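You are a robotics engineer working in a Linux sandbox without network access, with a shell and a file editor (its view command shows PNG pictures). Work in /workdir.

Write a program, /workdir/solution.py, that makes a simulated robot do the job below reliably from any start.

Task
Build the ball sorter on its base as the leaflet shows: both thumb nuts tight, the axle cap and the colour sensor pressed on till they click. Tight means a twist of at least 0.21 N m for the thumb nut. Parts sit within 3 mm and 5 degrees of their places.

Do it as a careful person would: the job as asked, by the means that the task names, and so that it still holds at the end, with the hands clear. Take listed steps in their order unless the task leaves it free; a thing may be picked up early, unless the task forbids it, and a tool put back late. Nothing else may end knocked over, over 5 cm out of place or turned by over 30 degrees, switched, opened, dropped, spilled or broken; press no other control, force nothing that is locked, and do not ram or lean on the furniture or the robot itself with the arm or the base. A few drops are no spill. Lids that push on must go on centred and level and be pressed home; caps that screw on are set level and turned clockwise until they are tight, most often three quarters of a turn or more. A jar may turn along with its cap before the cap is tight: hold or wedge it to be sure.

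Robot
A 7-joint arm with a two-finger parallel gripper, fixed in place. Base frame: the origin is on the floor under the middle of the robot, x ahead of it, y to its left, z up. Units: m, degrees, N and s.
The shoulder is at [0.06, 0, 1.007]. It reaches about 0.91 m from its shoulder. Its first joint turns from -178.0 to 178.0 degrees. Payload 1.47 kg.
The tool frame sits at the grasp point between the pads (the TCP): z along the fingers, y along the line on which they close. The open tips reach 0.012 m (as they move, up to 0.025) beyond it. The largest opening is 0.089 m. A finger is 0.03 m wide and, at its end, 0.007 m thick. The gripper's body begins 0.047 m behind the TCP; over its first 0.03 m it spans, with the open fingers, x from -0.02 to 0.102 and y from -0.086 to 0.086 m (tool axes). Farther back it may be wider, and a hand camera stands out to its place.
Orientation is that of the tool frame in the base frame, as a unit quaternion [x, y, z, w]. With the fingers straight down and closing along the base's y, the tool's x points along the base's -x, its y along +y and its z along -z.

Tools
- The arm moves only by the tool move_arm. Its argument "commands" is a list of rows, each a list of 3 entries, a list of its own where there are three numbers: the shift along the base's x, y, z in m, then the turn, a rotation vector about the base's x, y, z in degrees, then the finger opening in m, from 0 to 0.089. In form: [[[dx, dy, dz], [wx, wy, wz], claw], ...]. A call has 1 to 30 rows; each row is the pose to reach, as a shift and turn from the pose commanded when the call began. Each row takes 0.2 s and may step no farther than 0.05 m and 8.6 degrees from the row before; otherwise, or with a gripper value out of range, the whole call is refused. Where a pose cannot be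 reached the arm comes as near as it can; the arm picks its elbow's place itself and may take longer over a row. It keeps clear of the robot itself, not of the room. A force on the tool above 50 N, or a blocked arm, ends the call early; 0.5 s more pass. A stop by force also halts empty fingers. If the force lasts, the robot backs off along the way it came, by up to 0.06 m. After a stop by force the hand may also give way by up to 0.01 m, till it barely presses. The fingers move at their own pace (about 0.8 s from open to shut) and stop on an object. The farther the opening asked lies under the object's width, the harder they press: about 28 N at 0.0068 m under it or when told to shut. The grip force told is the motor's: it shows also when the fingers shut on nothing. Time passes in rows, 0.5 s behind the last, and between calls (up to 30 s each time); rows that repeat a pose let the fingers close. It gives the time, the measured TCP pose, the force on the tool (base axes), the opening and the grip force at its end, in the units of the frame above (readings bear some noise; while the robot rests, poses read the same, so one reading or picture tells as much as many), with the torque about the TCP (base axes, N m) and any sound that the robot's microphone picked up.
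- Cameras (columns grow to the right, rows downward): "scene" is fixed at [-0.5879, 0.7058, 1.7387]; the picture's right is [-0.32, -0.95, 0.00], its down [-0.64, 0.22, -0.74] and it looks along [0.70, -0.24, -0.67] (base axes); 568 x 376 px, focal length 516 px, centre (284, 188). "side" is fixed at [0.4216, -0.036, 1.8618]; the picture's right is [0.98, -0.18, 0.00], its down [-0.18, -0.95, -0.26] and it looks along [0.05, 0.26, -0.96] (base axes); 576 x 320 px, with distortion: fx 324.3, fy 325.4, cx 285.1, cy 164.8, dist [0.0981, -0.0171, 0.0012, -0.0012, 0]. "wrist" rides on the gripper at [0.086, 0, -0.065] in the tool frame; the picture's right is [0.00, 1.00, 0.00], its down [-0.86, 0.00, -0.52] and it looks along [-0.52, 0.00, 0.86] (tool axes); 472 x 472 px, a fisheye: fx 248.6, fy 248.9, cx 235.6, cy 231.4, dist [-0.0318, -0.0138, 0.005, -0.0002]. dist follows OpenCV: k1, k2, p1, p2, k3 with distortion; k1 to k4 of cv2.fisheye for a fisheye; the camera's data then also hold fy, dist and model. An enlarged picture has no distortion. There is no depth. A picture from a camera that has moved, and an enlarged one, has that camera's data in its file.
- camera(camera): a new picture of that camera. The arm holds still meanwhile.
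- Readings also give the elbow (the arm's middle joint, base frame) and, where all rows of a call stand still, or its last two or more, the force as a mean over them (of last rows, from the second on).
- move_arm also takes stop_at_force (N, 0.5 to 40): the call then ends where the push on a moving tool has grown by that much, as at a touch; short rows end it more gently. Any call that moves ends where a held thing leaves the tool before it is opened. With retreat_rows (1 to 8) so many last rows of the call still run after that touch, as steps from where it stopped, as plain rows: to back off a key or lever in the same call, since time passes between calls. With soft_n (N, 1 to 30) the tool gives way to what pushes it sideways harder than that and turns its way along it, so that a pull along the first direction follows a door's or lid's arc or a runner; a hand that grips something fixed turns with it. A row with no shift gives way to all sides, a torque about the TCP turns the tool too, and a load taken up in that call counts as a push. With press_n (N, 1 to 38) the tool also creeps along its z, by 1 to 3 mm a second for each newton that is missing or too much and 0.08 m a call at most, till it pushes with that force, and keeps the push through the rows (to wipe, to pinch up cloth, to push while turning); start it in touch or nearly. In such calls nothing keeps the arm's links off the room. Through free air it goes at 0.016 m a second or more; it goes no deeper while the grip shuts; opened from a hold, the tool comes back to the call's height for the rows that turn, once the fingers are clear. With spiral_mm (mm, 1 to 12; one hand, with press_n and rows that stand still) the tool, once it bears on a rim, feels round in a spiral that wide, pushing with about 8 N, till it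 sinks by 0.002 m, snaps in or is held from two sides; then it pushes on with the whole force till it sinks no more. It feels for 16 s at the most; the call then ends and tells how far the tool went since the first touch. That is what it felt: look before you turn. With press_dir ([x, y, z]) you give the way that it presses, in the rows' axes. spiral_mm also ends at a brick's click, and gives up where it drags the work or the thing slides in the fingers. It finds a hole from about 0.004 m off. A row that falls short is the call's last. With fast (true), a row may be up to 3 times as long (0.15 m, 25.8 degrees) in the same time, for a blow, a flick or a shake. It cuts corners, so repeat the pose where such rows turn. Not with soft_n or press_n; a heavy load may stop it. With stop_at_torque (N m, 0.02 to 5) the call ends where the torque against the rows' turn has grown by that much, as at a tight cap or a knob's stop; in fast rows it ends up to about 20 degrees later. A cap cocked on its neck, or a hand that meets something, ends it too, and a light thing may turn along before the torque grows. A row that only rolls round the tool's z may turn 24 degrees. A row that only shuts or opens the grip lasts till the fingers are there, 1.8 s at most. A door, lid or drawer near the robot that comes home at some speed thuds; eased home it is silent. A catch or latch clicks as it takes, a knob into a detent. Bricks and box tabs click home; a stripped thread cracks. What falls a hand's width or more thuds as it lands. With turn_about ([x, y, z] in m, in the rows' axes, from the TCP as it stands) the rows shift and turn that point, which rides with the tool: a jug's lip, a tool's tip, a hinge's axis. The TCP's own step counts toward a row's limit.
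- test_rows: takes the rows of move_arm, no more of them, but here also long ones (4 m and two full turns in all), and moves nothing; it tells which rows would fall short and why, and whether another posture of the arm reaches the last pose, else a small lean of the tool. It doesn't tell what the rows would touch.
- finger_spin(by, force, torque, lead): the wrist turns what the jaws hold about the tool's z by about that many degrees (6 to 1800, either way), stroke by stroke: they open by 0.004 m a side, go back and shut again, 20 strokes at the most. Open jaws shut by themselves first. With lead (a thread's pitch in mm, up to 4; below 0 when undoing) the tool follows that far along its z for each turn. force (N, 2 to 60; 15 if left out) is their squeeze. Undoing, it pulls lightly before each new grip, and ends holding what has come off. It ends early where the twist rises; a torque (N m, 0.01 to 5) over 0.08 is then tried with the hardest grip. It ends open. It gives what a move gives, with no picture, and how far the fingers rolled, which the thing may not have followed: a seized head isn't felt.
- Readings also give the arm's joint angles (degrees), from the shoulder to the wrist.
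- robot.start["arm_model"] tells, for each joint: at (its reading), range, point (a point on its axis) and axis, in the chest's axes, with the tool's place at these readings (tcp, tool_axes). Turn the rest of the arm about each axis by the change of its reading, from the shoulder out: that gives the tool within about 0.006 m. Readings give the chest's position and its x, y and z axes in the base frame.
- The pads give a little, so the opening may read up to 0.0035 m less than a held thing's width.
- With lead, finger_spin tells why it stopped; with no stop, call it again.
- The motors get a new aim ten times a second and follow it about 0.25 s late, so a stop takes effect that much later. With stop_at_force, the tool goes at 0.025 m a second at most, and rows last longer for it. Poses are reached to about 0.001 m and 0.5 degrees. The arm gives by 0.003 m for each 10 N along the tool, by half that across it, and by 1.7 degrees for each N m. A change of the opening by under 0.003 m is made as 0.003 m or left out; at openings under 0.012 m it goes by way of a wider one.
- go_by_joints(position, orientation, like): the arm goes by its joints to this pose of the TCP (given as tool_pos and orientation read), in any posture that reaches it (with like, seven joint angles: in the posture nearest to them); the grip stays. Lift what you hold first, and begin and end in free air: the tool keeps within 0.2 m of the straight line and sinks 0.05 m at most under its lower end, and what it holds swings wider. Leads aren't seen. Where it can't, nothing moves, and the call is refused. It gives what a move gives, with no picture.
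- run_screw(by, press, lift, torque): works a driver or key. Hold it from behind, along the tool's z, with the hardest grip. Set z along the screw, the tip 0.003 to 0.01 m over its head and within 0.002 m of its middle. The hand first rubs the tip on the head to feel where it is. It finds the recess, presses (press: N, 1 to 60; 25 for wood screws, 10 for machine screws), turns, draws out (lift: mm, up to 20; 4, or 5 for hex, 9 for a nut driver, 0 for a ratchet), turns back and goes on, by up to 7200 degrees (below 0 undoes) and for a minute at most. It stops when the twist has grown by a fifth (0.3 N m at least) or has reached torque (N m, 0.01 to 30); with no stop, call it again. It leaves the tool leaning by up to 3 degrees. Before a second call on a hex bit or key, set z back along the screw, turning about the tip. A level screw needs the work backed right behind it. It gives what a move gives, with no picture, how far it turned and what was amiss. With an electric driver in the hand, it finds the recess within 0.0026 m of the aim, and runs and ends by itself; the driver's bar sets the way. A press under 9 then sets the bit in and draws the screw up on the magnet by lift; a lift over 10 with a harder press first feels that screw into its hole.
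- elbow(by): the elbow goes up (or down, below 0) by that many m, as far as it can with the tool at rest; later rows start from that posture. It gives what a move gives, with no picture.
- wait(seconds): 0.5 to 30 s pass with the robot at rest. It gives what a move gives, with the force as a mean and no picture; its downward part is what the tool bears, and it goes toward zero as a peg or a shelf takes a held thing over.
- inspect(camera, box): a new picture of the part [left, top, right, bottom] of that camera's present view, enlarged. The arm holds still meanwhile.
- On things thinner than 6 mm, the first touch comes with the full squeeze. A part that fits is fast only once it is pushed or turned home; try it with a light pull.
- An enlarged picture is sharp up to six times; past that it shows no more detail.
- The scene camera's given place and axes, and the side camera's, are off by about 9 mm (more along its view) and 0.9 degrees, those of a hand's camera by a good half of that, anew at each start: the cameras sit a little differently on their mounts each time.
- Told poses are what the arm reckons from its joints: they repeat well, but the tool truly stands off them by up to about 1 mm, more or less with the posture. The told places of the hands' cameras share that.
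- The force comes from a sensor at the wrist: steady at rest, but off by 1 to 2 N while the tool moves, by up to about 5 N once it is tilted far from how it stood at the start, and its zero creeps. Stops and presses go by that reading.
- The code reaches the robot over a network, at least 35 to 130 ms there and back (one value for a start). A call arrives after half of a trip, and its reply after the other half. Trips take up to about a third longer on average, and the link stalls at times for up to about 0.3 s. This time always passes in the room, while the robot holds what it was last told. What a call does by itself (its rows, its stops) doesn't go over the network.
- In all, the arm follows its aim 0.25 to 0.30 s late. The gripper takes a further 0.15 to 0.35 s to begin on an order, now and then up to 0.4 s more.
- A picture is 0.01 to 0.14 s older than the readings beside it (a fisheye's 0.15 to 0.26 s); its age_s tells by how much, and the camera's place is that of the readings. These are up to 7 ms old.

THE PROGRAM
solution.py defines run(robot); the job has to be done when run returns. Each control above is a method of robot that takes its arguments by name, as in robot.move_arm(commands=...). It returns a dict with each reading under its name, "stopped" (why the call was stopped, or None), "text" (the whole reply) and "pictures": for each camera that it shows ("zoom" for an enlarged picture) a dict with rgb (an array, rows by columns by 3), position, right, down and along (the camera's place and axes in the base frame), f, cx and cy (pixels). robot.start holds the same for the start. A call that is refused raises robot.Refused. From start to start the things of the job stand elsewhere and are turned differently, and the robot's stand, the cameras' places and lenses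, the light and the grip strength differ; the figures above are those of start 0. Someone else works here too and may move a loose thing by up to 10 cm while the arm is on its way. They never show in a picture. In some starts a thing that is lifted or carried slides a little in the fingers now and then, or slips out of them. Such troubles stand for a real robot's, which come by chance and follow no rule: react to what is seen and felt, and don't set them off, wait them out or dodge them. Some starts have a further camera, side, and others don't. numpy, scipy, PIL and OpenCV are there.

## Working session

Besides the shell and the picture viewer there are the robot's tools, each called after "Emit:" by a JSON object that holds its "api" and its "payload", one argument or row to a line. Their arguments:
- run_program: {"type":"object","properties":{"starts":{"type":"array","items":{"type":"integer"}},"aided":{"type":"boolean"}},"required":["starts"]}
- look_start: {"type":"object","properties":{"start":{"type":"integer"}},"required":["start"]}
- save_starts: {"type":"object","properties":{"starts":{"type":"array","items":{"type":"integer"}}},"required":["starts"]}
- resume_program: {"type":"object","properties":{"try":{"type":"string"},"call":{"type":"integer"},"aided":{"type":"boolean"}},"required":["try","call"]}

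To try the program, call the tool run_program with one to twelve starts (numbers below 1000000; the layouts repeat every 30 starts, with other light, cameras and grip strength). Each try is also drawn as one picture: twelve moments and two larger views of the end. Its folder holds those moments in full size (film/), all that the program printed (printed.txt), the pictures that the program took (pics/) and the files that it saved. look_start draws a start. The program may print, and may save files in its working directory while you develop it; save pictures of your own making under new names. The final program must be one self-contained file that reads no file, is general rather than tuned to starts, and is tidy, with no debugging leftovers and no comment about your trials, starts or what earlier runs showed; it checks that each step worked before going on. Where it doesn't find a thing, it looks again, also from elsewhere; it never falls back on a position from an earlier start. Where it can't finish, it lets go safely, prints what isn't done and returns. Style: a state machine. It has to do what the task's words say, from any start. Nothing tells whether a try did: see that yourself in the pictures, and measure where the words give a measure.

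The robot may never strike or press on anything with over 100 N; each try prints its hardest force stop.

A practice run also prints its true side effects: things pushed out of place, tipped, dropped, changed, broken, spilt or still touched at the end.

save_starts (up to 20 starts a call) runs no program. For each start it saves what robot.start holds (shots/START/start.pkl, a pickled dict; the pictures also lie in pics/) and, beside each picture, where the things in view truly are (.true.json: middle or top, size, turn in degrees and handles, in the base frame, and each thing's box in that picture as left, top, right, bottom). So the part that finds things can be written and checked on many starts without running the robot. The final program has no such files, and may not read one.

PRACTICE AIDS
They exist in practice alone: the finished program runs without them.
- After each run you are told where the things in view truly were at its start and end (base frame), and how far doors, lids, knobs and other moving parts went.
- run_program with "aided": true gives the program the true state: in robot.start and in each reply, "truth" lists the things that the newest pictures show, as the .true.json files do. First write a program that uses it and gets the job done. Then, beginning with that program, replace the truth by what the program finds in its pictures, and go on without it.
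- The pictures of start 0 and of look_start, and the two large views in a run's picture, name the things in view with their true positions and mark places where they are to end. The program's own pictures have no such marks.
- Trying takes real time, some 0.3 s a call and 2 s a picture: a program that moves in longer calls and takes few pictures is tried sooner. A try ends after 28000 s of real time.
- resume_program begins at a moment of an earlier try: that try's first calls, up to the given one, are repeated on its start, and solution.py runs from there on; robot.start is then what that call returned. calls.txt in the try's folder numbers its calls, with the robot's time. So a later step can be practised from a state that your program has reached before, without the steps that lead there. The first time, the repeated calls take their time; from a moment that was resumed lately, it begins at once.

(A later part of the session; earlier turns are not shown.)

```bash
cd /workdir && python3 dev/build.py && grep -n "^DEV\|^RESUME" solution.py | cut -c1-60 && cp solution.py tmp/sol_050.py && cat tmp/sum.py | head -20
```

```text
2206:RESUME = None
2207:DEV = {}
import sys,re,glob,os
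for d in sorted(glob.glob('/workdir/runs/%s*'%sys.argv[1]),key=lambda d:(d.split('_')[0],int(d.split('start')[-1]))):
    if not os.path.exists(d+'/log.txt'): continue
    L=open(d+'/log.txt').read().split('\n'); out=[]
    for l in L:
        m=re.match(r'\s*(\d+) +(.*?): (DROPPED|drag |search|not there|no grasp|blocked|wrong width|laid|go failed|spiral|probe|hemmed|twist|wiggle)',l)
        if m:
            k=m[2].split()[-1][:6] if m[2].split() else ''
            if out and out[-1][0]==k: out[-1][1].append(m[3].split()[0][:5])
            else: out.append((k,[m[3].split()[0][:5]],m[1]))
        if 'leant' in l or 'thud' in l or 'crack' in l: out.append(('!',[l.strip()[:60]],''))
    end=[l for l in L if 'report end' in l]
    print(d.split('/')[-1],L[-2][:5],' '.join('%s@%s[%s]'%(k,t,','.join(v)) for k,v,t in out)[:700],'|',end[-1].split('report end')[1][:250] if end else ('reviewed' if any(' review ' in l for l in L) else 'NO END'))
```

Emit:
{"api": "run_program", "payload": {
  "starts": [127,133,138,142,131,137,135,146,145,123]
}}

```text
start 127: the program ran to its end; ended at 1363 s after 543 calls; force stops 0; side effects: none; picture: runs/050_start127/film.png
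truly, at the start (base frame, m): motor middle [0.082, 0.544, 0.763], turned 117.0 degrees; small gear middle [0.292, 0.606, 0.75], turned -60.0 degrees; large gear middle [0.343, 0.467, 0.761], turned -24.0 degrees; chute middle [0.189, 0.617, 0.769], turned -41.0 degrees; catch cup middle [0.627, 0.014, 0.754], turned 175.0 degrees; chute middle [0.224, 0.698, 0.769], turned -4.0 degrees; catch cup middle [0.646, 0.156, 0.754], turned -63.0 degrees; chute middle [0.279, 0.409, 0.769], turned 73.0 degrees; catch cup middle [0.762, -0.103, 0.754], turned 19.0 degrees; pillar middle [0.199, 0.39, 0.771], turned -171.0 degrees; pillar middle [0.221, 0.488, 0.771], turned 178.0 degrees; deck plate middle [0.906, 0.215, 0.764], turned 10.0 degrees; pocket disc middle [0.417, 0.566, 0.754], turned 64.0 degrees; feed tube middle [0.769, 0.05, 0.763], turned -37.0 degrees; hopper middle [0.457, 0.716, 0.761], turned 131.0 degrees; sensor bracket middle [0.515, 0.503, 0.76], turned 155.0 degrees
truly, at the end (base frame, m): motor middle [0.55, 0.381, 0.775], turned 45.0 degrees; small gear middle [0.549, 0.381, 0.791], turned -88.0 degrees; large gear middle [0.52, 0.35, 0.802], turned -56.0 degrees; chute middle [0.452, 0.356, 0.781], turned 175.0 degrees; catch cup middle [0.395, 0.361, 0.766], turned -176.0 degrees; chute middle [0.472, 0.302, 0.781], turned -135.0 degrees; catch cup middle [0.432, 0.262, 0.766], turned -48.0 degrees; chute middle [0.525, 0.283, 0.781], turned -85.0 degrees; catch cup middle [0.531, 0.226, 0.766], turned 98.0 degrees; pillar middle [0.451, 0.42, 0.783], turned 159.0 degrees; pillar middle [0.59, 0.281, 0.783], turned 134.0 degrees; deck plate middle [0.527, 0.357, 0.825], turned -45.0 degrees; pocket disc middle [0.52, 0.35, 0.837],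 turned 35.0 degrees; feed tube middle [0.53, 0.407, 0.845], turned -100.0 degrees; hopper middle [0.527, 0.391, 0.877], turned 94.0 degrees; sensor bracket middle [0.592, 0.363, 0.842], turned -170.0 degrees
The ball sorter is built.

start 133: the program ran to its end; ended at 1430 s after 541 calls; force stops 0; side effects: none; picture: runs/050_start133/film.png
truly, at the start (base frame, m): motor middle [0.347, 0.101, 0.763], turned 90.0 degrees; small gear middle [0.414, 0.359, 0.75], turned -18.0 degrees; large gear middle [0.325, 0.173, 0.761], turned 150.0 degrees; chute middle [0.379, 0.46, 0.769], turned 99.0 degrees; catch cup middle [0.415, -0.512, 0.754], turned 97.0 degrees; chute middle [0.463, 0.254, 0.769], turned 96.0 degrees; catch cup middle [0.473, -0.258, 0.754], turned 7.0 degrees; chute middle [0.546, 0.265, 0.769], turned 71.0 degrees; catch cup middle [0.386, -0.387, 0.754], turned -111.0 degrees; pillar middle [0.414, 0.151, 0.771], turned 84.0 degrees; pillar middle [0.333, 0.362, 0.771], turned -25.0 degrees; deck plate middle [0.597, -0.411, 0.765], turned 3.0 degrees; pocket disc middle [0.586, 0.15, 0.754], turned -85.0 degrees; feed tube middle [0.397, -0.271, 0.763], turned -157.0 degrees; hopper middle [0.675, -0.021, 0.761], turned -111.0 degrees; sensor bracket middle [0.629, -0.209, 0.76], turned -173.0 degrees
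truly, at the end (base frame, m): motor middle [0.558, -0.07, 0.775], turned 90.0 degrees; small gear middle [0.557, -0.069, 0.791], turned -78.0 degrees; large gear middle [0.515, -0.07, 0.802], turned 115.0 degrees; chute middle [0.472, -0.018, 0.781], turned 130.0 degrees; catch cup middle [0.435, 0.026, 0.766], turned 122.0 degrees; chute middle [0.448, -0.07, 0.781], turned -180.0 degrees; catch cup middle [0.39, -0.069, 0.766], turned 22.0 degrees; chute middle [0.472, -0.121, 0.781], turned -130.0 degrees; catch cup middle [0.435, -0.166, 0.766], turned -32.0 degrees; pillar middle [0.515, 0.029, 0.783], turned 52.0 degrees; pillar middle [0.515, -0.168, 0.783], turned -99.0 degrees; deck plate middle [0.526, -0.069, 0.825], turned -90.0 degrees; pocket disc middle [0.515, -0.07, 0.837], turned -100.0 degrees; feed tube middle [0.563, -0.036, 0.845], turned -145.0 degrees; hopper middle [0.55, -0.045, 0.877], turned -88.0 degrees; sensor bracket middle [0.576, -0.111, 0.842], turned 145.0 degrees
The ball sorter is built.

start 138: the program ran to its end; ended at 1441 s after 572 calls; force stops 0; side effects: none; picture: runs/050_start138/film.png
truly, at the start (base frame, m): motor middle [0.311, 0.121, 0.763], turned 126.0 degrees; small gear middle [0.299, -0.099, 0.75], turned -91.0 degrees; large gear middle [0.392, 0.126, 0.761], turned -85.0 degrees; chute middle [0.675, 0.058, 0.769], turned -155.0 degrees; catch cup middle [0.381, -0.41, 0.754], turned -47.0 degrees; chute middle [0.394, 0.293, 0.769], turned -138.0 degrees; catch cup middle [0.48, -0.605, 0.754], turned 7.0 degrees; chute middle [0.578, 0.056, 0.769], turned 124.0 degrees; catch cup middle [0.299, -0.182, 0.754], turned -92.0 degrees; pillar middle [0.314, 0.308,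 0.771], turned -48.0 degrees; pillar middle [0.427, 0.065, 0.771], turned 59.0 degrees; deck plate middle [0.554, -0.421, 0.765], turned -96.0 degrees; pocket disc middle [0.505, 0.179, 0.754], turned 162.0 degrees; feed tube middle [0.373, -0.318, 0.763], turned 134.0 degrees; hopper middle [0.51, 0.319, 0.761], turned 85.0 degrees; sensor bracket middle [0.661, -0.037, 0.76], turned 152.0 degrees
truly, at the end (base frame, m): motor middle [0.558, -0.121, 0.775], turned 90.0 degrees; small gear middle [0.558, -0.121, 0.791], turned -73.0 degrees; large gear middle [0.516, -0.12, 0.802], turned 55.0 degrees; chute middle [0.472, -0.068, 0.781], turned 130.0 degrees; catch cup middle [0.435, -0.024, 0.766], turned -38.0 degrees; chute middle [0.448, -0.12, 0.781], turned 180.0 degrees; catch cup middle [0.391, -0.12, 0.766], turned 67.0 degrees; chute middle [0.472, -0.172, 0.781], turned -130.0 degrees; catch cup middle [0.435, -0.215, 0.766], turned 168.0 degrees; pillar middle [0.515, -0.218, 0.783], turned -123.0 degrees; pillar middle [0.516, -0.022, 0.783], turned 43.0 degrees; deck plate middle [0.526, -0.12, 0.825], turned -90.0 degrees; pocket disc middle [0.515, -0.12, 0.837], turned 170.0 degrees; feed tube middle [0.564, -0.087, 0.845], turned -145.0 degrees; hopper middle [0.55, -0.096, 0.877], turned 44.0 degrees; sensor bracket middle [0.576, -0.161, 0.842], turned 145.0 degrees
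The ball sorter is built.

start 142: the program ran to its end; ended at 1410 s after 550 calls; force stops 0; side effects: none; picture: runs/050_start142/film.png
truly, at the start (base frame, m): motor middle [0.177, 0.377, 0.763], turned 95.0 degrees; small gear middle [0.085, 0.566, 0.75], turned 173.0 degrees; large gear middle [0.175, 0.467, 0.761], turned -46.0 degrees; chute middle [0.228, 0.567, 0.769], turned -167.0 degrees; catch cup middle [0.753, -0.129, 0.754], turned -70.0 degrees; chute middle [0.174, 0.638, 0.769], turned -66.0 degrees; catch cup middle [0.634, -0.042, 0.754], turned -73.0 degrees; chute middle [0.313, 0.438, 0.769], turned 120.0 degrees; catch cup middle [0.545, -0.024, 0.754], turned -55.0 degrees; pillar middle [0.155, 0.542, 0.771], turned 73.0 degrees; pillar middle [0.285, 0.7, 0.771], turned 174.0 degrees; deck plate middle [0.844, 0.137, 0.763], turned 36.0 degrees; pocket disc middle [0.387, 0.532, 0.754], turned -51.0 degrees; feed tube middle [0.606, 0.046, 0.763], turned -97.0 degrees; hopper middle [0.4, 0.695, 0.761], turned -170.0 degrees; sensor bracket middle [0.704, 0.267, 0.76], turned -162.0 degrees
truly, at the end (base frame, m): motor middle [0.514, 0.344, 0.775], turned 45.0 degrees; small gear middle [0.514, 0.344, 0.791], turned 124.0 degrees; large gear middle [0.484, 0.314, 0.802], turned -88.0 degrees; chute middle [0.416, 0.32, 0.781], turned 175.0 degrees; catch cup middle [0.36, 0.324, 0.766], turned -75.0 degrees; chute middle [0.437, 0.266, 0.781], turned -135.0 degrees; catch cup middle [0.396, 0.225, 0.766], turned -43.0 degrees; chute middle [0.49, 0.247, 0.781], turned -84.0 degrees; catch cup middle [0.496, 0.19, 0.766], turned 26.0 degrees; pillar middle [0.414, 0.383, 0.783], turned 44.0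 degrees; pillar middle [0.553, 0.245, 0.783], turned 130.0 degrees; deck plate middle [0.491, 0.32, 0.825], turned -45.0 degrees; pocket disc middle [0.484, 0.314, 0.837], turned -55.0 degrees; feed tube middle [0.494, 0.37, 0.845], turned -100.0 degrees; hopper middle [0.492, 0.354, 0.877], turned 166.0 degrees; sensor bracket middle [0.556, 0.326, 0.842], turned -170.0 degrees
The ball sorter is built.

start 131: the program ran to its end; ended at 2061 s after 798 calls; force stops 0; side effects: none; picture: runs/050_start131/film.png
truly, at the start (base frame, m): motor middle [0.282, 0.341, 0.763], turned -79.0 degrees; small gear middle [0.406, 0.181, 0.75], turned -28.0 degrees; large gear middle [0.192, 0.589, 0.761], turned -21.0 degrees; chute middle [0.362, 0.75, 0.769], turned 30.0 degrees; catch cup middle [0.714, -0.066, 0.754], turned -161.0 degrees; chute middle [0.296, 0.278, 0.769], turned -131.0 degrees; catch cup middle [0.809, -0.052, 0.754], turned -101.0 degrees; chute middle [0.326, 0.448, 0.769], turned -173.0 degrees; catch cup middle [0.658, -0.001, 0.754], turned 9.0 degrees; pillar middle [0.269, 0.484, 0.771], turned -107.0 degrees; pillar middle [0.4, 0.499, 0.771], turned 177.0 degrees; deck plate middle [0.848, 0.205, 0.765], turned -41.0 degrees; pocket disc middle [0.495, 0.545, 0.754], turned -46.0 degrees; feed tube middle [0.664, 0.093, 0.763], turned -141.0 degrees; hopper middle [0.406, 0.628, 0.761], turned -152.0 degrees; sensor bracket middle [0.28, 0.592, 0.76], turned 142.0 degrees
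truly, at the end (base frame, m): motor middle [0.586, 0.345, 0.775], turned -45.0 degrees; small gear middle [0.586, 0.345, 0.791], turned -11.0 degrees; large gear middle [0.555, 0.315, 0.802], turned -64.0 degrees; chute middle [0.488, 0.321, 0.781], turned 175.0 degrees; catch cup middle [0.431, 0.325, 0.766], turned -153.0 degrees; chute middle [0.508, 0.267, 0.781], turned -135.0 degrees; catch cup middle [0.467, 0.226, 0.766], turned -60.0 degrees; chute middle [0.561, 0.247, 0.781], turned -85.0 degrees; catch cup middle [0.566, 0.19, 0.766], turned 90.0 degrees; pillar middle [0.486, 0.383, 0.783], turned -121.0 degrees; pillar middle [0.625, 0.245, 0.783], turned 146.0 degrees; deck plate middle [0.563, 0.321, 0.825], turned -45.0 degrees; pocket disc middle [0.555, 0.315, 0.837], turned -55.0 degrees; feed tube middle [0.566, 0.371, 0.845], turned -100.0 degrees; hopper middle [0.563, 0.355, 0.877], turned -178.0 degrees; sensor bracket middle [0.627, 0.327, 0.842], turned -170.0 degrees
The ball sorter is built.

start 137: the program ran to its end; ended at 1416 s after 572 calls; force stops 0; side effects: none; picture: runs/050_start137/film.png
truly, at the start (base frame, m): motor middle [0.303, 0.282, 0.763], turned 164.0 degrees; small gear middle [0.321, 0.512, 0.75], turned -100.0 degrees; large gear middle [0.162, 0.404, 0.761], turned 75.0 degrees; chute middle [0.243, 0.742, 0.769], turned 38.0 degrees; catch cup middle [0.636, 0.146, 0.754], turned -40.0 degrees; chute middle [0.503, 0.546, 0.769], turned 41.0 degrees; catch cup middle [0.359, 0.171, 0.754], turned 180.0 degrees; chute middle [0.05, 0.551, 0.769], turned 96.0 degrees; catch cup middle [0.663, 0.04, 0.754], turned -164.0 degrees; pillar middle [0.409, 0.477, 0.771], turned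 -73.0 degrees; pillar middle [0.282, 0.441, 0.771], turned 11.0 degrees; deck plate middle [0.884, 0.178, 0.763], turned 33.0 degrees; pocket disc middle [0.403, 0.599, 0.754], turned 135.0 degrees; feed tube middle [0.695, -0.071, 0.763], turned -154.0 degrees; hopper middle [0.373, 0.771, 0.761], turned 110.0 degrees; sensor bracket middle [0.579, 0.458, 0.76], turned -67.0 degrees
truly, at the end (base frame, m): motor middle [0.55, 0.38, 0.775], turned 135.0 degrees; small gear middle [0.55, 0.38, 0.791], turned -132.0 degrees; large gear middle [0.52, 0.35, 0.802], turned 26.0 degrees; chute middle [0.453, 0.356, 0.781], turned 175.0 degrees; catch cup middle [0.395, 0.361, 0.766], turned -45.0 degrees; chute middle [0.473, 0.302, 0.781], turned -135.0 degrees; catch cup middle [0.432, 0.262, 0.766], turned 180.0 degrees; chute middle [0.526, 0.283, 0.781], turned -85.0 degrees; catch cup middle [0.531, 0.226, 0.766], turned -85.0 degrees; pillar middle [0.59, 0.281, 0.783], turned -103.0 degrees; pillar middle [0.451, 0.42, 0.783], turned -4.0 degrees; deck plate middle [0.528, 0.358, 0.825], turned -45.0 degrees; pocket disc middle [0.52, 0.35, 0.837], turned 125.0 degrees; feed tube middle [0.531, 0.408, 0.845], turned -100.0 degrees; hopper middle [0.528, 0.392, 0.877], turned 85.0 degrees; sensor bracket middle [0.592, 0.364, 0.842], turned -170.0 degrees
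The ball sorter is built.

start 135: the program ran to its end; ended at 1368 s after 553 calls; force stops 0; side effects: none; picture: runs/050_start135/film.png
truly, at the start (base frame, m): motor middle [0.357, 0.202, 0.763], turned -23.0 degrees; small gear middle [0.422, 0.415, 0.75], turned 88.0 degrees; large gear middle [0.249, 0.632, 0.761], turned -104.0 degrees; chute middle [0.375, 0.337, 0.769], turned 14.0 degrees; catch cup middle [0.727, -0.14, 0.754], turned -128.0 degrees; chute middle [0.192, 0.411, 0.769], turned -28.0 degrees; catch cup middle [0.497, 0.089, 0.754], turned 37.0 degrees; chute middle [0.402, 0.497, 0.769], turned 96.0 degrees; catch cup middle [0.656, -0.043, 0.754], turned 140.0 degrees; pillar middle [0.277, 0.37, 0.771], turned -30.0 degrees; pillar middle [0.477, 0.45, 0.771], turned 81.0 degrees; deck plate middle [0.858, 0.143, 0.765], turned -43.0 degrees; pocket disc middle [0.581, 0.573, 0.754], turned -142.0 degrees; feed tube middle [0.558, 0.013, 0.763], turned 144.0 degrees; hopper middle [0.386, 0.616, 0.761], turned 26.0 degrees; sensor bracket middle [0.756, 0.26, 0.76], turned -157.0 degrees
truly, at the end (base frame, m): motor middle [0.621, 0.31, 0.775], turned -45.0 degrees; small gear middle [0.621, 0.31, 0.791], turned 62.0 degrees; large gear middle [0.59, 0.28, 0.802], turned -145.0 degrees; chute middle [0.523, 0.286, 0.781], turned 175.0 degrees; catch cup middle [0.467, 0.291, 0.766], turned -102.0 degrees; chute middle [0.543, 0.232, 0.781], turned -135.0 degrees; catch cup middle [0.502, 0.191, 0.766], turned 51.0 degrees; chute middle [0.596, 0.213, 0.781], turned -85.0 degrees; catch cup middle [0.601, 0.155, 0.766], turned 7.0 degrees; pillar middle [0.521, 0.349, 0.783], turned -60.0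 degrees; pillar middle [0.659, 0.21, 0.783], turned 59.0 degrees; deck plate middle [0.597, 0.287, 0.825], turned -45.0 degrees; pocket disc middle [0.591, 0.28, 0.837], turned -145.0 degrees; feed tube middle [0.601, 0.337, 0.845], turned -100.0 degrees; hopper middle [0.598, 0.321, 0.877], turned 1.0 degrees; sensor bracket middle [0.662, 0.293, 0.842], turned -170.0 degrees
The ball sorter is built.

start 146: the program ran to its end; ended at 1512 s after 596 calls; force stops 0; side effects: none; picture: runs/050_start146/film.png
truly, at the start (base frame, m): motor middle [0.298, -0.028, 0.763], turned -153.0 degrees; small gear middle [0.377, 0.037, 0.75], turned -30.0 degrees; large gear middle [0.39, 0.199, 0.761], turned 19.0 degrees; chute middle [0.309, -0.142, 0.769], turned -74.0 degrees; catch cup middle [0.372, -0.348, 0.754], turned 15.0 degrees; chute middle [0.443, 0.326, 0.769], turned -75.0 degrees; catch cup middle [0.297, -0.364, 0.754], turned 26.0 degrees; chute middle [0.41, 0.115, 0.769], turned -130.0 degrees; catch cup middle [0.425, -0.448, 0.754], turned 2.0 degrees; pillar middle [0.715, 0.19, 0.771], turned -131.0 degrees; pillar middle [0.455, 0.237, 0.771], turned 112.0 degrees; deck plate middle [0.608, -0.575, 0.762], turned 37.0 degrees; pocket disc middle [0.565, 0.043, 0.754], turned -110.0 degrees; feed tube middle [0.324, -0.51, 0.763], turned -74.0 degrees; hopper middle [0.579, 0.174, 0.761], turned 131.0 degrees; sensor bracket middle [0.682, 0.101, 0.76], turned 1.0 degrees
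truly, at the end (base frame, m): motor middle [0.558, -0.171, 0.775], turned 90.0 degrees; small gear middle [0.558, -0.171, 0.791], turned -56.0 degrees; chute middle [0.472, -0.119, 0.781], turned 130.0 degrees; catch cup middle [0.435, -0.075, 0.766], turned 18.0 degrees; chute middle [0.448, -0.17, 0.781], turned -180.0 degrees; catch cup middle [0.391, -0.171, 0.766], turned 71.0 degrees; chute middle [0.472, -0.222, 0.781], turned -130.0 degrees; catch cup middle [0.435, -0.267, 0.766], turned -84.0 degrees; pillar middle [0.515, -0.268, 0.783], turned -176.0 degrees; pillar middle [0.515, -0.073, 0.783], turned 66.0 degrees; deck plate middle [0.525, -0.171, 0.825], turned -90.0 degrees; pocket disc middle [0.515, -0.17, 0.837], turned -100.0 degrees; feed tube middle [0.562, -0.138, 0.845], turned -145.0 degrees; hopper middle [0.549, -0.147, 0.877], turned 99.0 degrees; sensor bracket middle [0.574, -0.212, 0.842], turned 145.0 degrees; thumb nut middle [0.515, -0.268, 0.831], turned 168.0 degrees
The ball sorter is built.

start 145: the program ran to its end; ended at 1528 s after 589 calls; force stops 0; side effects: none; picture: runs/050_start145/film.png
truly, at the start (base frame, m): motor middle [0.287, 0.36, 0.763], turned 44.0 degrees; small gear middle [0.207, 0.399, 0.75], turned -100.0 degrees; large gear middle [0.244, 0.736, 0.761], turned 38.0 degrees; chute middle [0.318, 0.258, 0.769], turned 168.0 degrees; catch cup middle [0.751, -0.075, 0.754], turned 119.0 degrees; chute middle [0.313, 0.55, 0.769], turned 150.0 degrees; catch cup middle [0.582, 0.095, 0.754], turned -2.0 degrees; chute middle [0.363, 0.488, 0.769], turned -169.0 degrees; catch cup middle [0.703, 0.088, 0.754], turned 137.0 degrees; pillar middle [0.169, 0.58, 0.771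], turned -165.0 degrees; pillar middle [0.112, 0.467, 0.771], turned -147.0 degrees; deck plate middle [0.846, 0.213, 0.764], turned 29.0 degrees; pocket disc middle [0.447, 0.599, 0.754], turned 160.0 degrees; feed tube middle [0.682, 0.266, 0.763], turned 101.0 degrees; hopper middle [0.261, 0.466, 0.761], turned -162.0 degrees; sensor bracket middle [0.544, 0.487, 0.76], turned 171.0 degrees
truly, at the end (base frame, m): motor middle [0.55, 0.38, 0.775], turned 45.0 degrees; small gear middle [0.55, 0.38, 0.791], turned -132.0 degrees; large gear middle [0.52, 0.35, 0.802], turned -7.0 degrees; chute middle [0.452, 0.356, 0.781], turned 175.0 degrees; catch cup middle [0.396, 0.361, 0.766], turned 128.0 degrees; chute middle [0.472, 0.303, 0.781], turned -135.0 degrees; catch cup middle [0.432, 0.262, 0.766], turned 13.0 degrees; chute middle [0.526, 0.283, 0.781], turned -85.0 degrees; catch cup middle [0.531, 0.226, 0.766], turned -158.0 degrees; pillar middle [0.589, 0.281, 0.783], turned 150.0 degrees; pillar middle [0.451, 0.42, 0.783], turned 170.0 degrees; deck plate middle [0.526, 0.357, 0.825], turned -45.0 degrees; pocket disc middle [0.52, 0.35, 0.837], turned 125.0 degrees; feed tube middle [0.529, 0.407, 0.845], turned -100.0 degrees; hopper middle [0.526, 0.391, 0.877], turned 173.0 degrees; sensor bracket middle [0.591, 0.363, 0.842], turned -170.0 degrees
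The ball sorter is built.

start 123: the program ran to its end; ended at 1359 s after 543 calls; force stops 0; side effects: none; picture: runs/050_start123/film.png
truly, at the start (base frame, m): motor middle [0.387, 0.407, 0.763], turned -102.0 degrees; small gear middle [0.302, 0.366, 0.75], turned 160.0 degrees; large gear middle [0.235, 0.562, 0.761], turned 158.0 degrees; chute middle [0.427, 0.152, 0.769], turned 167.0 degrees; catch cup middle [0.734, -0.097, 0.754], turned -119.0 degrees; chute middle [0.265, 0.478, 0.769], turned 15.0 degrees; catch cup middle [0.715, 0.05, 0.754], turned 50.0 degrees; chute middle [0.616, 0.445, 0.769], turned -94.0 degrees; catch cup middle [0.656, -0.003, 0.754], turned -131.0 degrees; pillar middle [0.207, 0.385, 0.771], turned 73.0 degrees; pillar middle [0.338, 0.507, 0.771], turned -143.0 degrees; deck plate middle [0.861, 0.145, 0.765], turned -38.0 degrees; pocket disc middle [0.48, 0.557, 0.754], turned 119.0 degrees; feed tube middle [0.756, -0.025, 0.763], turned 119.0 degrees; hopper middle [0.139, 0.476, 0.761], turned 31.0 degrees; sensor bracket middle [0.378, 0.688, 0.76], turned -58.0 degrees
truly, at the end (base frame, m): motor middle [0.585, 0.345, 0.775], turned -135.0 degrees; small gear middle [0.585, 0.345, 0.791], turned 139.0 degrees; large gear middle [0.555, 0.315, 0.802], turned 116.0 degrees; chute middle [0.488, 0.32, 0.781], turned 175.0 degrees; catch cup middle [0.431, 0.326, 0.766], turned -125.0 degrees; chute middle [0.507, 0.268, 0.781], turned -135.0 degrees; catch cup middle [0.467, 0.227, 0.766], turned 80.0 degrees; chute middle [0.561, 0.248, 0.781], turned -85.0 degrees; catch cup middle [0.566, 0.19, 0.766], turned -51.0 degrees; pillar middle [0.486, 0.384, 0.783], turned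 43.0 degrees; pillar middle [0.624, 0.246, 0.783], turned -172.0 degrees; deck plate middle [0.562, 0.323, 0.825], turned -45.0 degrees; pocket disc middle [0.555, 0.315, 0.837], turned 125.0 degrees; feed tube middle [0.565, 0.373, 0.845], turned -100.0 degrees; hopper middle [0.563, 0.356, 0.877], turned -9.0 degrees; sensor bracket middle [0.627, 0.329, 0.842], turned -170.0 degrees
The ball sorter is built.
```

```bash
cd /workdir && python3 tmp/sum.py 050; grep -H "deck plate: \(held\|SAGS\|stuck\)" runs/050*/log.txt | cut -c10-120; grep -c "spin.*torque" runs/050*/log.txt; grep -h "thumb nut: spin" runs/050_start123/log.txt | cut -c1-200; grep -c "heard: snap\|heard.*click" runs/050*/log.txt; grep -v "review\|pre (\|verify" runs/050_start131/log.txt | grep -B3 -A16 DROPPED | cut -c1-190 | head -70
```

```text
050_start123  1353 plate@575[hemme,laid] | reviewed
050_start127  1358 plate@645[spira] bracke@1154[not,probe] | reviewed
050_start131  2057 !@[155    ! heard: thud] motor@155[DROPP,searc,laid,laid,not,laid,not] plate@1035[wiggl,wiggl,wiggl] nut@1075[DROPP,searc,laid,laid] sensor@1813[DROPP,searc,DROPP,searc] | reviewed
050_start133  1424 motor@174[probe] plate@670[wiggl] sensor@1278[probe,probe,probe,probe] | reviewed
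050_start135  1363 cup@490[not] | reviewed
050_start137  1411 motor@160[probe,probe,probe,probe,probe] chute@312[probe,probe,probe,probe] plate@657[wiggl] nut@700[probe,searc] disc@1148[probe] bracke@1235[probe] sensor@1277[probe,probe] tube@1344[probe] | reviewed
050_start138  1437 motor@172[probe] gear@202[DROPP,searc] chute@467[probe] plate@721[wiggl,wiggl] nut@766[probe,probe] bracke@1254[probe] sensor@1290[probe,probe] tube@1354[probe,probe,probe,probe,probe] | reviewed
050_start142  1406 motor@163[probe] chute@388[probe] plate@650[spira] sensor@1239[not,probe,probe] | reviewed
050_start145  1523 motor@169[probe] chute@379[probe] plate@584[hemme,DROPP,searc,wiggl] !@[1132    ! heard: thud] disc@1132[DROPP,searc] bracke@1321[probe] tube@1448[probe] | reviewed
050_start146  1508 !@[153    ! heard: thud] motor@153[DROPP,searc,DROPP,searc] cup@633[probe] plate@762[laid] nut@1058[probe] | reviewed
start123/log.txt:  643 deck plate: held (1.3 -0.5 0.9 | 0.0 0.1 0.1) sup 0.61 0.69 
start123/log.txt:  648 deck plate: held (1.2 -0.4 0.9 | 0.1 0.2 0.2) sup 0.57 0.66 
start123/log.txt:  658 deck plate: held (0.0 -0.0 -0.0 | 0.0 -0.1 -0.0) sup 0.71 0.72 
start127/log.txt:  609 deck plate: held (1.0 -0.7 0.1 | 0.0 -0.3 0.3) sup 0.62 0.68 
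start127/log.txt:  616 deck plate: held (1.0 -0.8 0.1 | 0.0 -0.3 0.2) sup 0.62 0.68 
start127/log.txt:  627 deck plate: held (-0.4 -0.2 0.6 | 0.0 1.9 -0.1) sup 0.56 0.72 
start127/log.txt:  645 deck plate: held (-0.3 0.2 -0.0 | -0.0 -0.1 0.6) sup 0.64 0.72 
start131/log.txt: 1016 deck plate: held (-0.4 0.5 -1.4 | 0.2 0.5 -0.3) sup 0.44 0.65 
start131/log.txt: 1022 deck plate: held (-0.5 0.5 -1.4 | 0.2 0.6 -0.1) sup 0.39 0.62 
start131/log.txt: 1048 deck plate: held (0.2 0.3 -0.1 | 0.0 0.1 0.1) sup 0.70 0.70 
start133/log.txt:  646 deck plate: held (-0.0 -0.4 -0.7 | -0.1 -0.4 0.1) sup 0.50 0.63 
start133/log.txt:  652 deck plate: held (0.5 -0.5 -0.3 | -0.1 -5.6 0.0) sup 0.45 0.75 
start133/log.txt:  657 deck plate: held (0.0 -0.0 0.0 | -0.1 0.0 -0.0) sup 0.76 0.76 
start133/log.txt:  670 deck plate: held (-0.0 -0.0 -0.0 | -0.1 0.1 0.0) sup 0.79 0.79 
start135/log.txt:  647 deck plate: held (0.8 -0.5 0.1 | 0.0 -0.1 0.2) sup 0.68 0.69 
start135/log.txt:  653 deck plate: held (0.8 -0.5 0.1 | 0.0 0.0 0.3) sup 0.68 0.68 
start135/log.txt:  664 deck plate: held (-0.0 -0.1 0.1 | -0.0 0.0 -0.0) sup 0.73 0.73 
start137/log.txt:  636 deck plate: held (-0.3 -0.0 -0.1 | 0.1 0.3 -0.1) sup 0.65 0.70 
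start137/log.txt:  643 deck plate: held (-0.4 -0.1 -0.1 | 0.1 0.4 0.0) sup 0.63 0.67 
start137/log.txt:  657 deck plate: held (0.1 0.1 -0.1 | 0.0 0.2 0.0) sup 0.67 0.68 
start138/log.txt:  702 deck plate: held (-0.3 -0.2 0.0 | -0.1 -0.0 -0.0) sup 0.64 0.63 
start138/log.txt:  708 deck plate: held (-0.3 -0.3 0.0 | -0.1 -0.0 -0.0) sup 0.67 0.68 
start138/log.txt:  728 deck plate: held (-0.0 0.2 0.0 | -0.1 0.1 0.1) sup 0.64 0.65 
start142/log.txt:  615 deck plate: held (-0.2 0.4 0.0 | -0.0 0.3 0.3) sup 0.73 0.73 
start142/log.txt:  622 deck plate: held (-0.2 0.4 0.0 | 0.0 0.3 0.3) sup 0.72 0.73 
start142/log.txt:  632 deck plate: held (-0.3 -0.1 0.1 | -0.0 1.8 0.1) sup 0.67 0.75 
start142/log.txt:  650 deck plate: held (0.0 -0.1 -0.0 | 0.0 -0.2 -0.1) sup 0.71 0.74 
start145/log.txt:  669 deck plate: held (0.5 -0.2 0.1 | 0.0 -0.3 0.3) sup 0.70 0.71 
start145/log.txt:  676 deck plate: held (0.5 -0.3 0.2 | 0.0 -0.4 0.3) sup 0.70 0.71 
start145/log.txt:  690 deck plate: held (-0.1 -0.0 0.1 | 0.0 -0.0 -0.0) sup 0.73 0.73 
start146/log.txt:  747 deck plate: held (0.4 0.3 0.0 | 0.0 0.0 -0.0) sup 0.56 0.59 0.56 
start146/log.txt:  797 deck plate: held (-1.0 0.6 -0.1 | -0.0 -0.4 0.0) sup 0.76 0.76 
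start146/log.txt:  804 deck plate: held (-1.0 0.6 -0.0 | -0.0 -0.4 0.0) sup 0.72 0.72 
start146/log.txt:  814 deck plate: held (0.0 -0.1 -0.0 | -0.0 -0.0 -0.1) sup 0.70 0.70 
runs/050_start123/log.txt:2
runs/050_start127/log.txt:2
runs/050_start131/log.txt:2
runs/050_start133/log.txt:2
runs/050_start135/log.txt:2
runs/050_start137/log.txt:2
runs/050_start138/log.txt:2
runs/050_start142/log.txt:2
runs/050_start145/log.txt:2
runs/050_start146/log.txt:2
  768 thumb nut: spin (-0.5 0.7 -4.0 | -0.2 1.0 -169.5) 1090.0 None
  832 thumb nut: spin (-0.8 0.6 -1.5 | -0.5 0.7 -168.9) 900.0 None
  868 thumb nut: spin (-0.2 0.9 -1.0 | 0.3 -0.1 41.3) 183.0 the twist at the wrist rose to the torque asked for
  973 thumb nut: spin (0.2 0.7 -3.3 | -0.8 0.4 -179.3) 1080.0 None
 1036 thumb nut: spin (-0.5 0.6 -0.3 | -0.6 -0.7 -178.8) 900.0 None
 1072 thumb nut: spin (-1.0 0.3 0.5 | -0.4 0.9 24.5) 183.0 the twist at the wrist rose to the torque asked for
runs/050_start123/log.txt:2
runs/050_start127/log.txt:2
runs/050_start131/log.txt:2
runs/050_start133/log.txt:2
runs/050_start135/log.txt:2
runs/050_start137/log.txt:2
runs/050_start138/log.txt:2
runs/050_start142/log.txt:2
runs/050_start145/log.txt:2
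runs/050_start146/log.txt:2
  134 motor: at [0.282 0.34  0.762] tilt 0  [('motor', 0.55)] 
  134 motor: grasp motor fit w 32 cost 1.6 lean 0 roll 45
  155    ! heard: thud
  155 motor: DROPPED at [0.    0.043 0.111] stopped in row 11: the held thing left the tool; the commanded pose is now the measured one
  184 motor: search [(array([0.579, 0.347, 0.773]), 89, True, 0.74)]
  224 motor: at [0.579 0.347 0.772] tilt 90 free [('motor', 0.68)] 
  224 motor: grasp colour sensor move w 22 cost 1.8 lean 0 roll -20
  250 motor: laid colour sensor tilt 0 lean 0 (-0.1 -0.3 -0.2 | -0.2 0.3 0.3) 
  276 motor: at [0.578 0.347 0.772] tilt 90 free [('motor', 0.69)] 
  276 motor: grasp motor turn w 49 cost 7.2 lean 8 roll -3
  300 motor: laid motor tilt 96 lean 12 (0.2 0.4 -0.2 | -0.1 -0.2 0.2) 
  324 motor: at [0.083 0.546 0.756] tilt 90  [('motor', 0.61)] 
  324 motor: grasp motor move w 32 cost 8.6 lean 30 roll 77
  367 motor: not there
  401 motor: at [0.174 0.511 0.756] tilt 90  [('motor', 0.61)] 
  401 motor: grasp motor move w 32 cost 10.9 lean 12 roll 92
  449 motor: laid motor tilt 18 lean 60 (0.5 -0.2 -0.1 | -0.0 0.3 -0.0) 
  458 motor: unwind [138.7, -27.9, -63.2, 140.4, -51.4, 29.7, 37.5]
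  480 motor: not there
  530 motor: at [0.261 0.363 0.762] tilt 0  [('motor', 0.54)] 
--
 1048 deck plate: offset (-0.7 -0.2 0.2 | 0.3 -0.1 -0.2)
 1062 thumb nut: at [0.369 0.226 0.749] tilt 0  [('thumb nut', 0.68)] 
 1062 thumb nut: grasp thumb nut fit w 30 cost 1.7 lean 0 roll -6
 1075 thumb nut: DROPPED at [-0.077 -0.114  0.078] stopped in row 3: the held thing left the tool; the commanded pose is now the measured one
 1077 thumb nut: unwind [93.1, 3.9, -55.2, 124.1, 4.0, 53.7, -0.6]
 1088 thumb nut: search [(array([0.373, 0.191, 0.749]), 180, False, 0.59), (array([ 0.589, -0.039,  0.749]), 0, False, 0.63)]
 1112 thumb nut: at [0.372 0.191 0.749] tilt 180  [('thumb nut', 0.57)] 
 1112 thumb nut: grasp thumb nut move w 30 cost 29.5 lean 18 roll -27
 1156 thumb nut: laid thumb nut tilt 102 lean 60 (0.1 0.2 -0.4 | 0.2 -0.1 -0.2) 
 1182 thumb nut: at [0.333 0.463 0.755] tilt 90  [('thumb nut', 0.69)] 
 1182 thumb nut: grasp thumb nut move w 30 cost 10.3 lean 12 roll -83
 1206 thumb nut: laid thumb nut tilt 18 lean 60 (0.4 -0.3 -0.4 | 0.4 0.2 0.1) stopped in row 10: the force o
 1218 thumb nut: unwind [172.8, -36.0, -101.2, 114.4, -36.5, 70.6, 27.3]
 1238 thumb nut: at [0.263 0.363 0.749] tilt 0  [('thumb nut', 0.73)] 
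 1238 thumb nut: grasp thumb nut fit w 30 cost 1.7 lean 0 roll -1
 1260 thumb nut: held (0.0 1.0 0.1 | 0.0 0.2 -0.1) sup 0.62 0.65 
 1266 thumb nut: insert entry 8.0 (-0.5 0.1 -0.0 | 0.0 -0.2 -0.3) F [0.1, 0.1, 0.7] stopped in row 16: t base (0.2 0.2 -0.1 | 0.0 0.0 -0.1) 0.68 0.68
 1339 thumb nut: spin (0.4 -0.7 -4.2 | 0.4 -0.2 -169.3) 1090.0 None
 1403 thumb nut: spin (0.5 -0.8 -1.6 | 0.5 1.1 -168.8) 900.0 None
 1437 thumb nut: spin (0.2 -1.2 -1.0 | 0.3 -0.5 26.2) 183.0 the twist at the wrist rose to the torque asked for
--
 1767 sensor bracket: insert entry 15.0 (-0.5 -0.0 -0.4 | 0.2 -0.0 -0.3) F [-0.4, 0.7, 0.7] stopped in row 22: t base (0.1 -0.1 -0.3 | 0.0 0.0 -0.0) 0.70 0.70
 1794 colour sensor: at [0.166 0.462 0.75 ] tilt 0  [('colour sensor', 0.69)] 
 1794 colour sensor: grasp colour sensor fit w 22 cost 1.9 lean 0 roll -89
 1813 colour sensor: DROPPED at [-0.37  -0.165  0.008] None
 1822 colour sensor: search [(array([0.167, 0.46 , 0.75 ]), 0, False, 0.71)]
 1846 colour sensor: at [0.166 0.46  0.75 ] tilt 0  [('colour sensor', 0.71)] 
 1846 colour sensor: grasp colour sensor fit w 22 cost 1.9 lean 0 roll -89
 1867 colour sensor: DROPPED at [-0.239 -0.037  0.056] stopped in row 7: the held thing left the tool; the commanded pose is now the measured one
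 1876 colour sensor: search [(array([0.267, 0.466, 0.75 ]), 0, False, 0.71)]
 1891 colour sensor: unwind [17.6, 17.3, 59.9, 119.6, -27.7, 53.5, -82.7]
 1904 colour sensor: at [0.267 0.467 0.75 ] tilt 0  [('colour sensor', 0.7)] 
 1904 colour sensor: grasp colour sensor fit w 22 cost 1.8 lean 0 roll -73
 1928 colour sensor: held (-1.5 1.0 0.0 | -0.0 0.4 -0.1) sup 0.73 0.75 
 1935 colour sensor: insert entry 10.0 (0.0 -0.3 -1.7 | -0.1 -0.1 -0.1) F [-0.5, 0.3, 0.9] stopped in row 18: t base (-0.4 -0.3 -0.4 | 0.0 0.0 -0.0) 0.70 0.70
 1951 colour sensor: press 15 (0.3 0.7 -1.4 | -0.1 0.2 0.1)
 1953    ! heard: snap
 1953 colour sensor: press 25 (0.6 0.5 -0.4 | -0.3 0.2 0.2)
 1966 feed tube: at [0.665 0.093 0.763] tilt 0  [('feed tube', 0.64)] 
 1966 feed tube: grasp feed tube fit w 22 cost 1.4 lean 0 roll 29
 1984 feed tube: held (-0.4 1.0 -0.1 | 0.1 -0.1 -0.1) sup 0.75 0.78 
 1992 feed tube: insert entry 15.0 (0.2 0.4 0.2 | -0.2 -0.1 -0.1) F [-0.4, 0.4, 0.7] stopped in row 22: t base (-0.2 -0.1 -0.3 | 0.0 0.0 0.0) 0.70 0.70
 2004 hopper: at [0.406 0.628 0.761] tilt 0  [('hopper', 0.84)] 
 2004 hopper: grasp hopper fit w 55 cost 2.7 lean 8 roll -1
 2019 hopper: held (0.6 0.9 -0.2 | 0.0 -0.2 0.3) sup 0.75 0.75 
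```

```bash
cd /workdir && python3 dev/build.py final && cp solution.py tmp/sol_final_c.py && wc -l solution.py && grep -nE "[^.]log\(|DEV|pickle|truth|#D|traceback|[^_a-z]open\(|keep\(|stages|debug|resume" solution.py; awk 'length>120' solution.py | wc -l; python3 - <<'E'
import ast,builtins,symtable
src=open('/workdir/solution.py').read(); top=symtable.symtable(src,'s','exec')
defined={s.get_name() for s in top.get_symbols() if s.is_assigned() or s.is_imported() or s.is_namespace()}
used=set()
def walk(t):
    for s in t.get_symbols():
        if s.is_referenced() and (s.is_global() or t is top): used.add(s.get_name())
    for c in t.get_children(): walk(c)
walk(top)
print('undefined',used-defined-set(dir(builtins))); print('unused',defined-used)
E
```

```text
2137 solution.py
0
undefined set()
unused {'run', 'PILLAR', 'CUPS', 'CHUTES', 'chute'}
```

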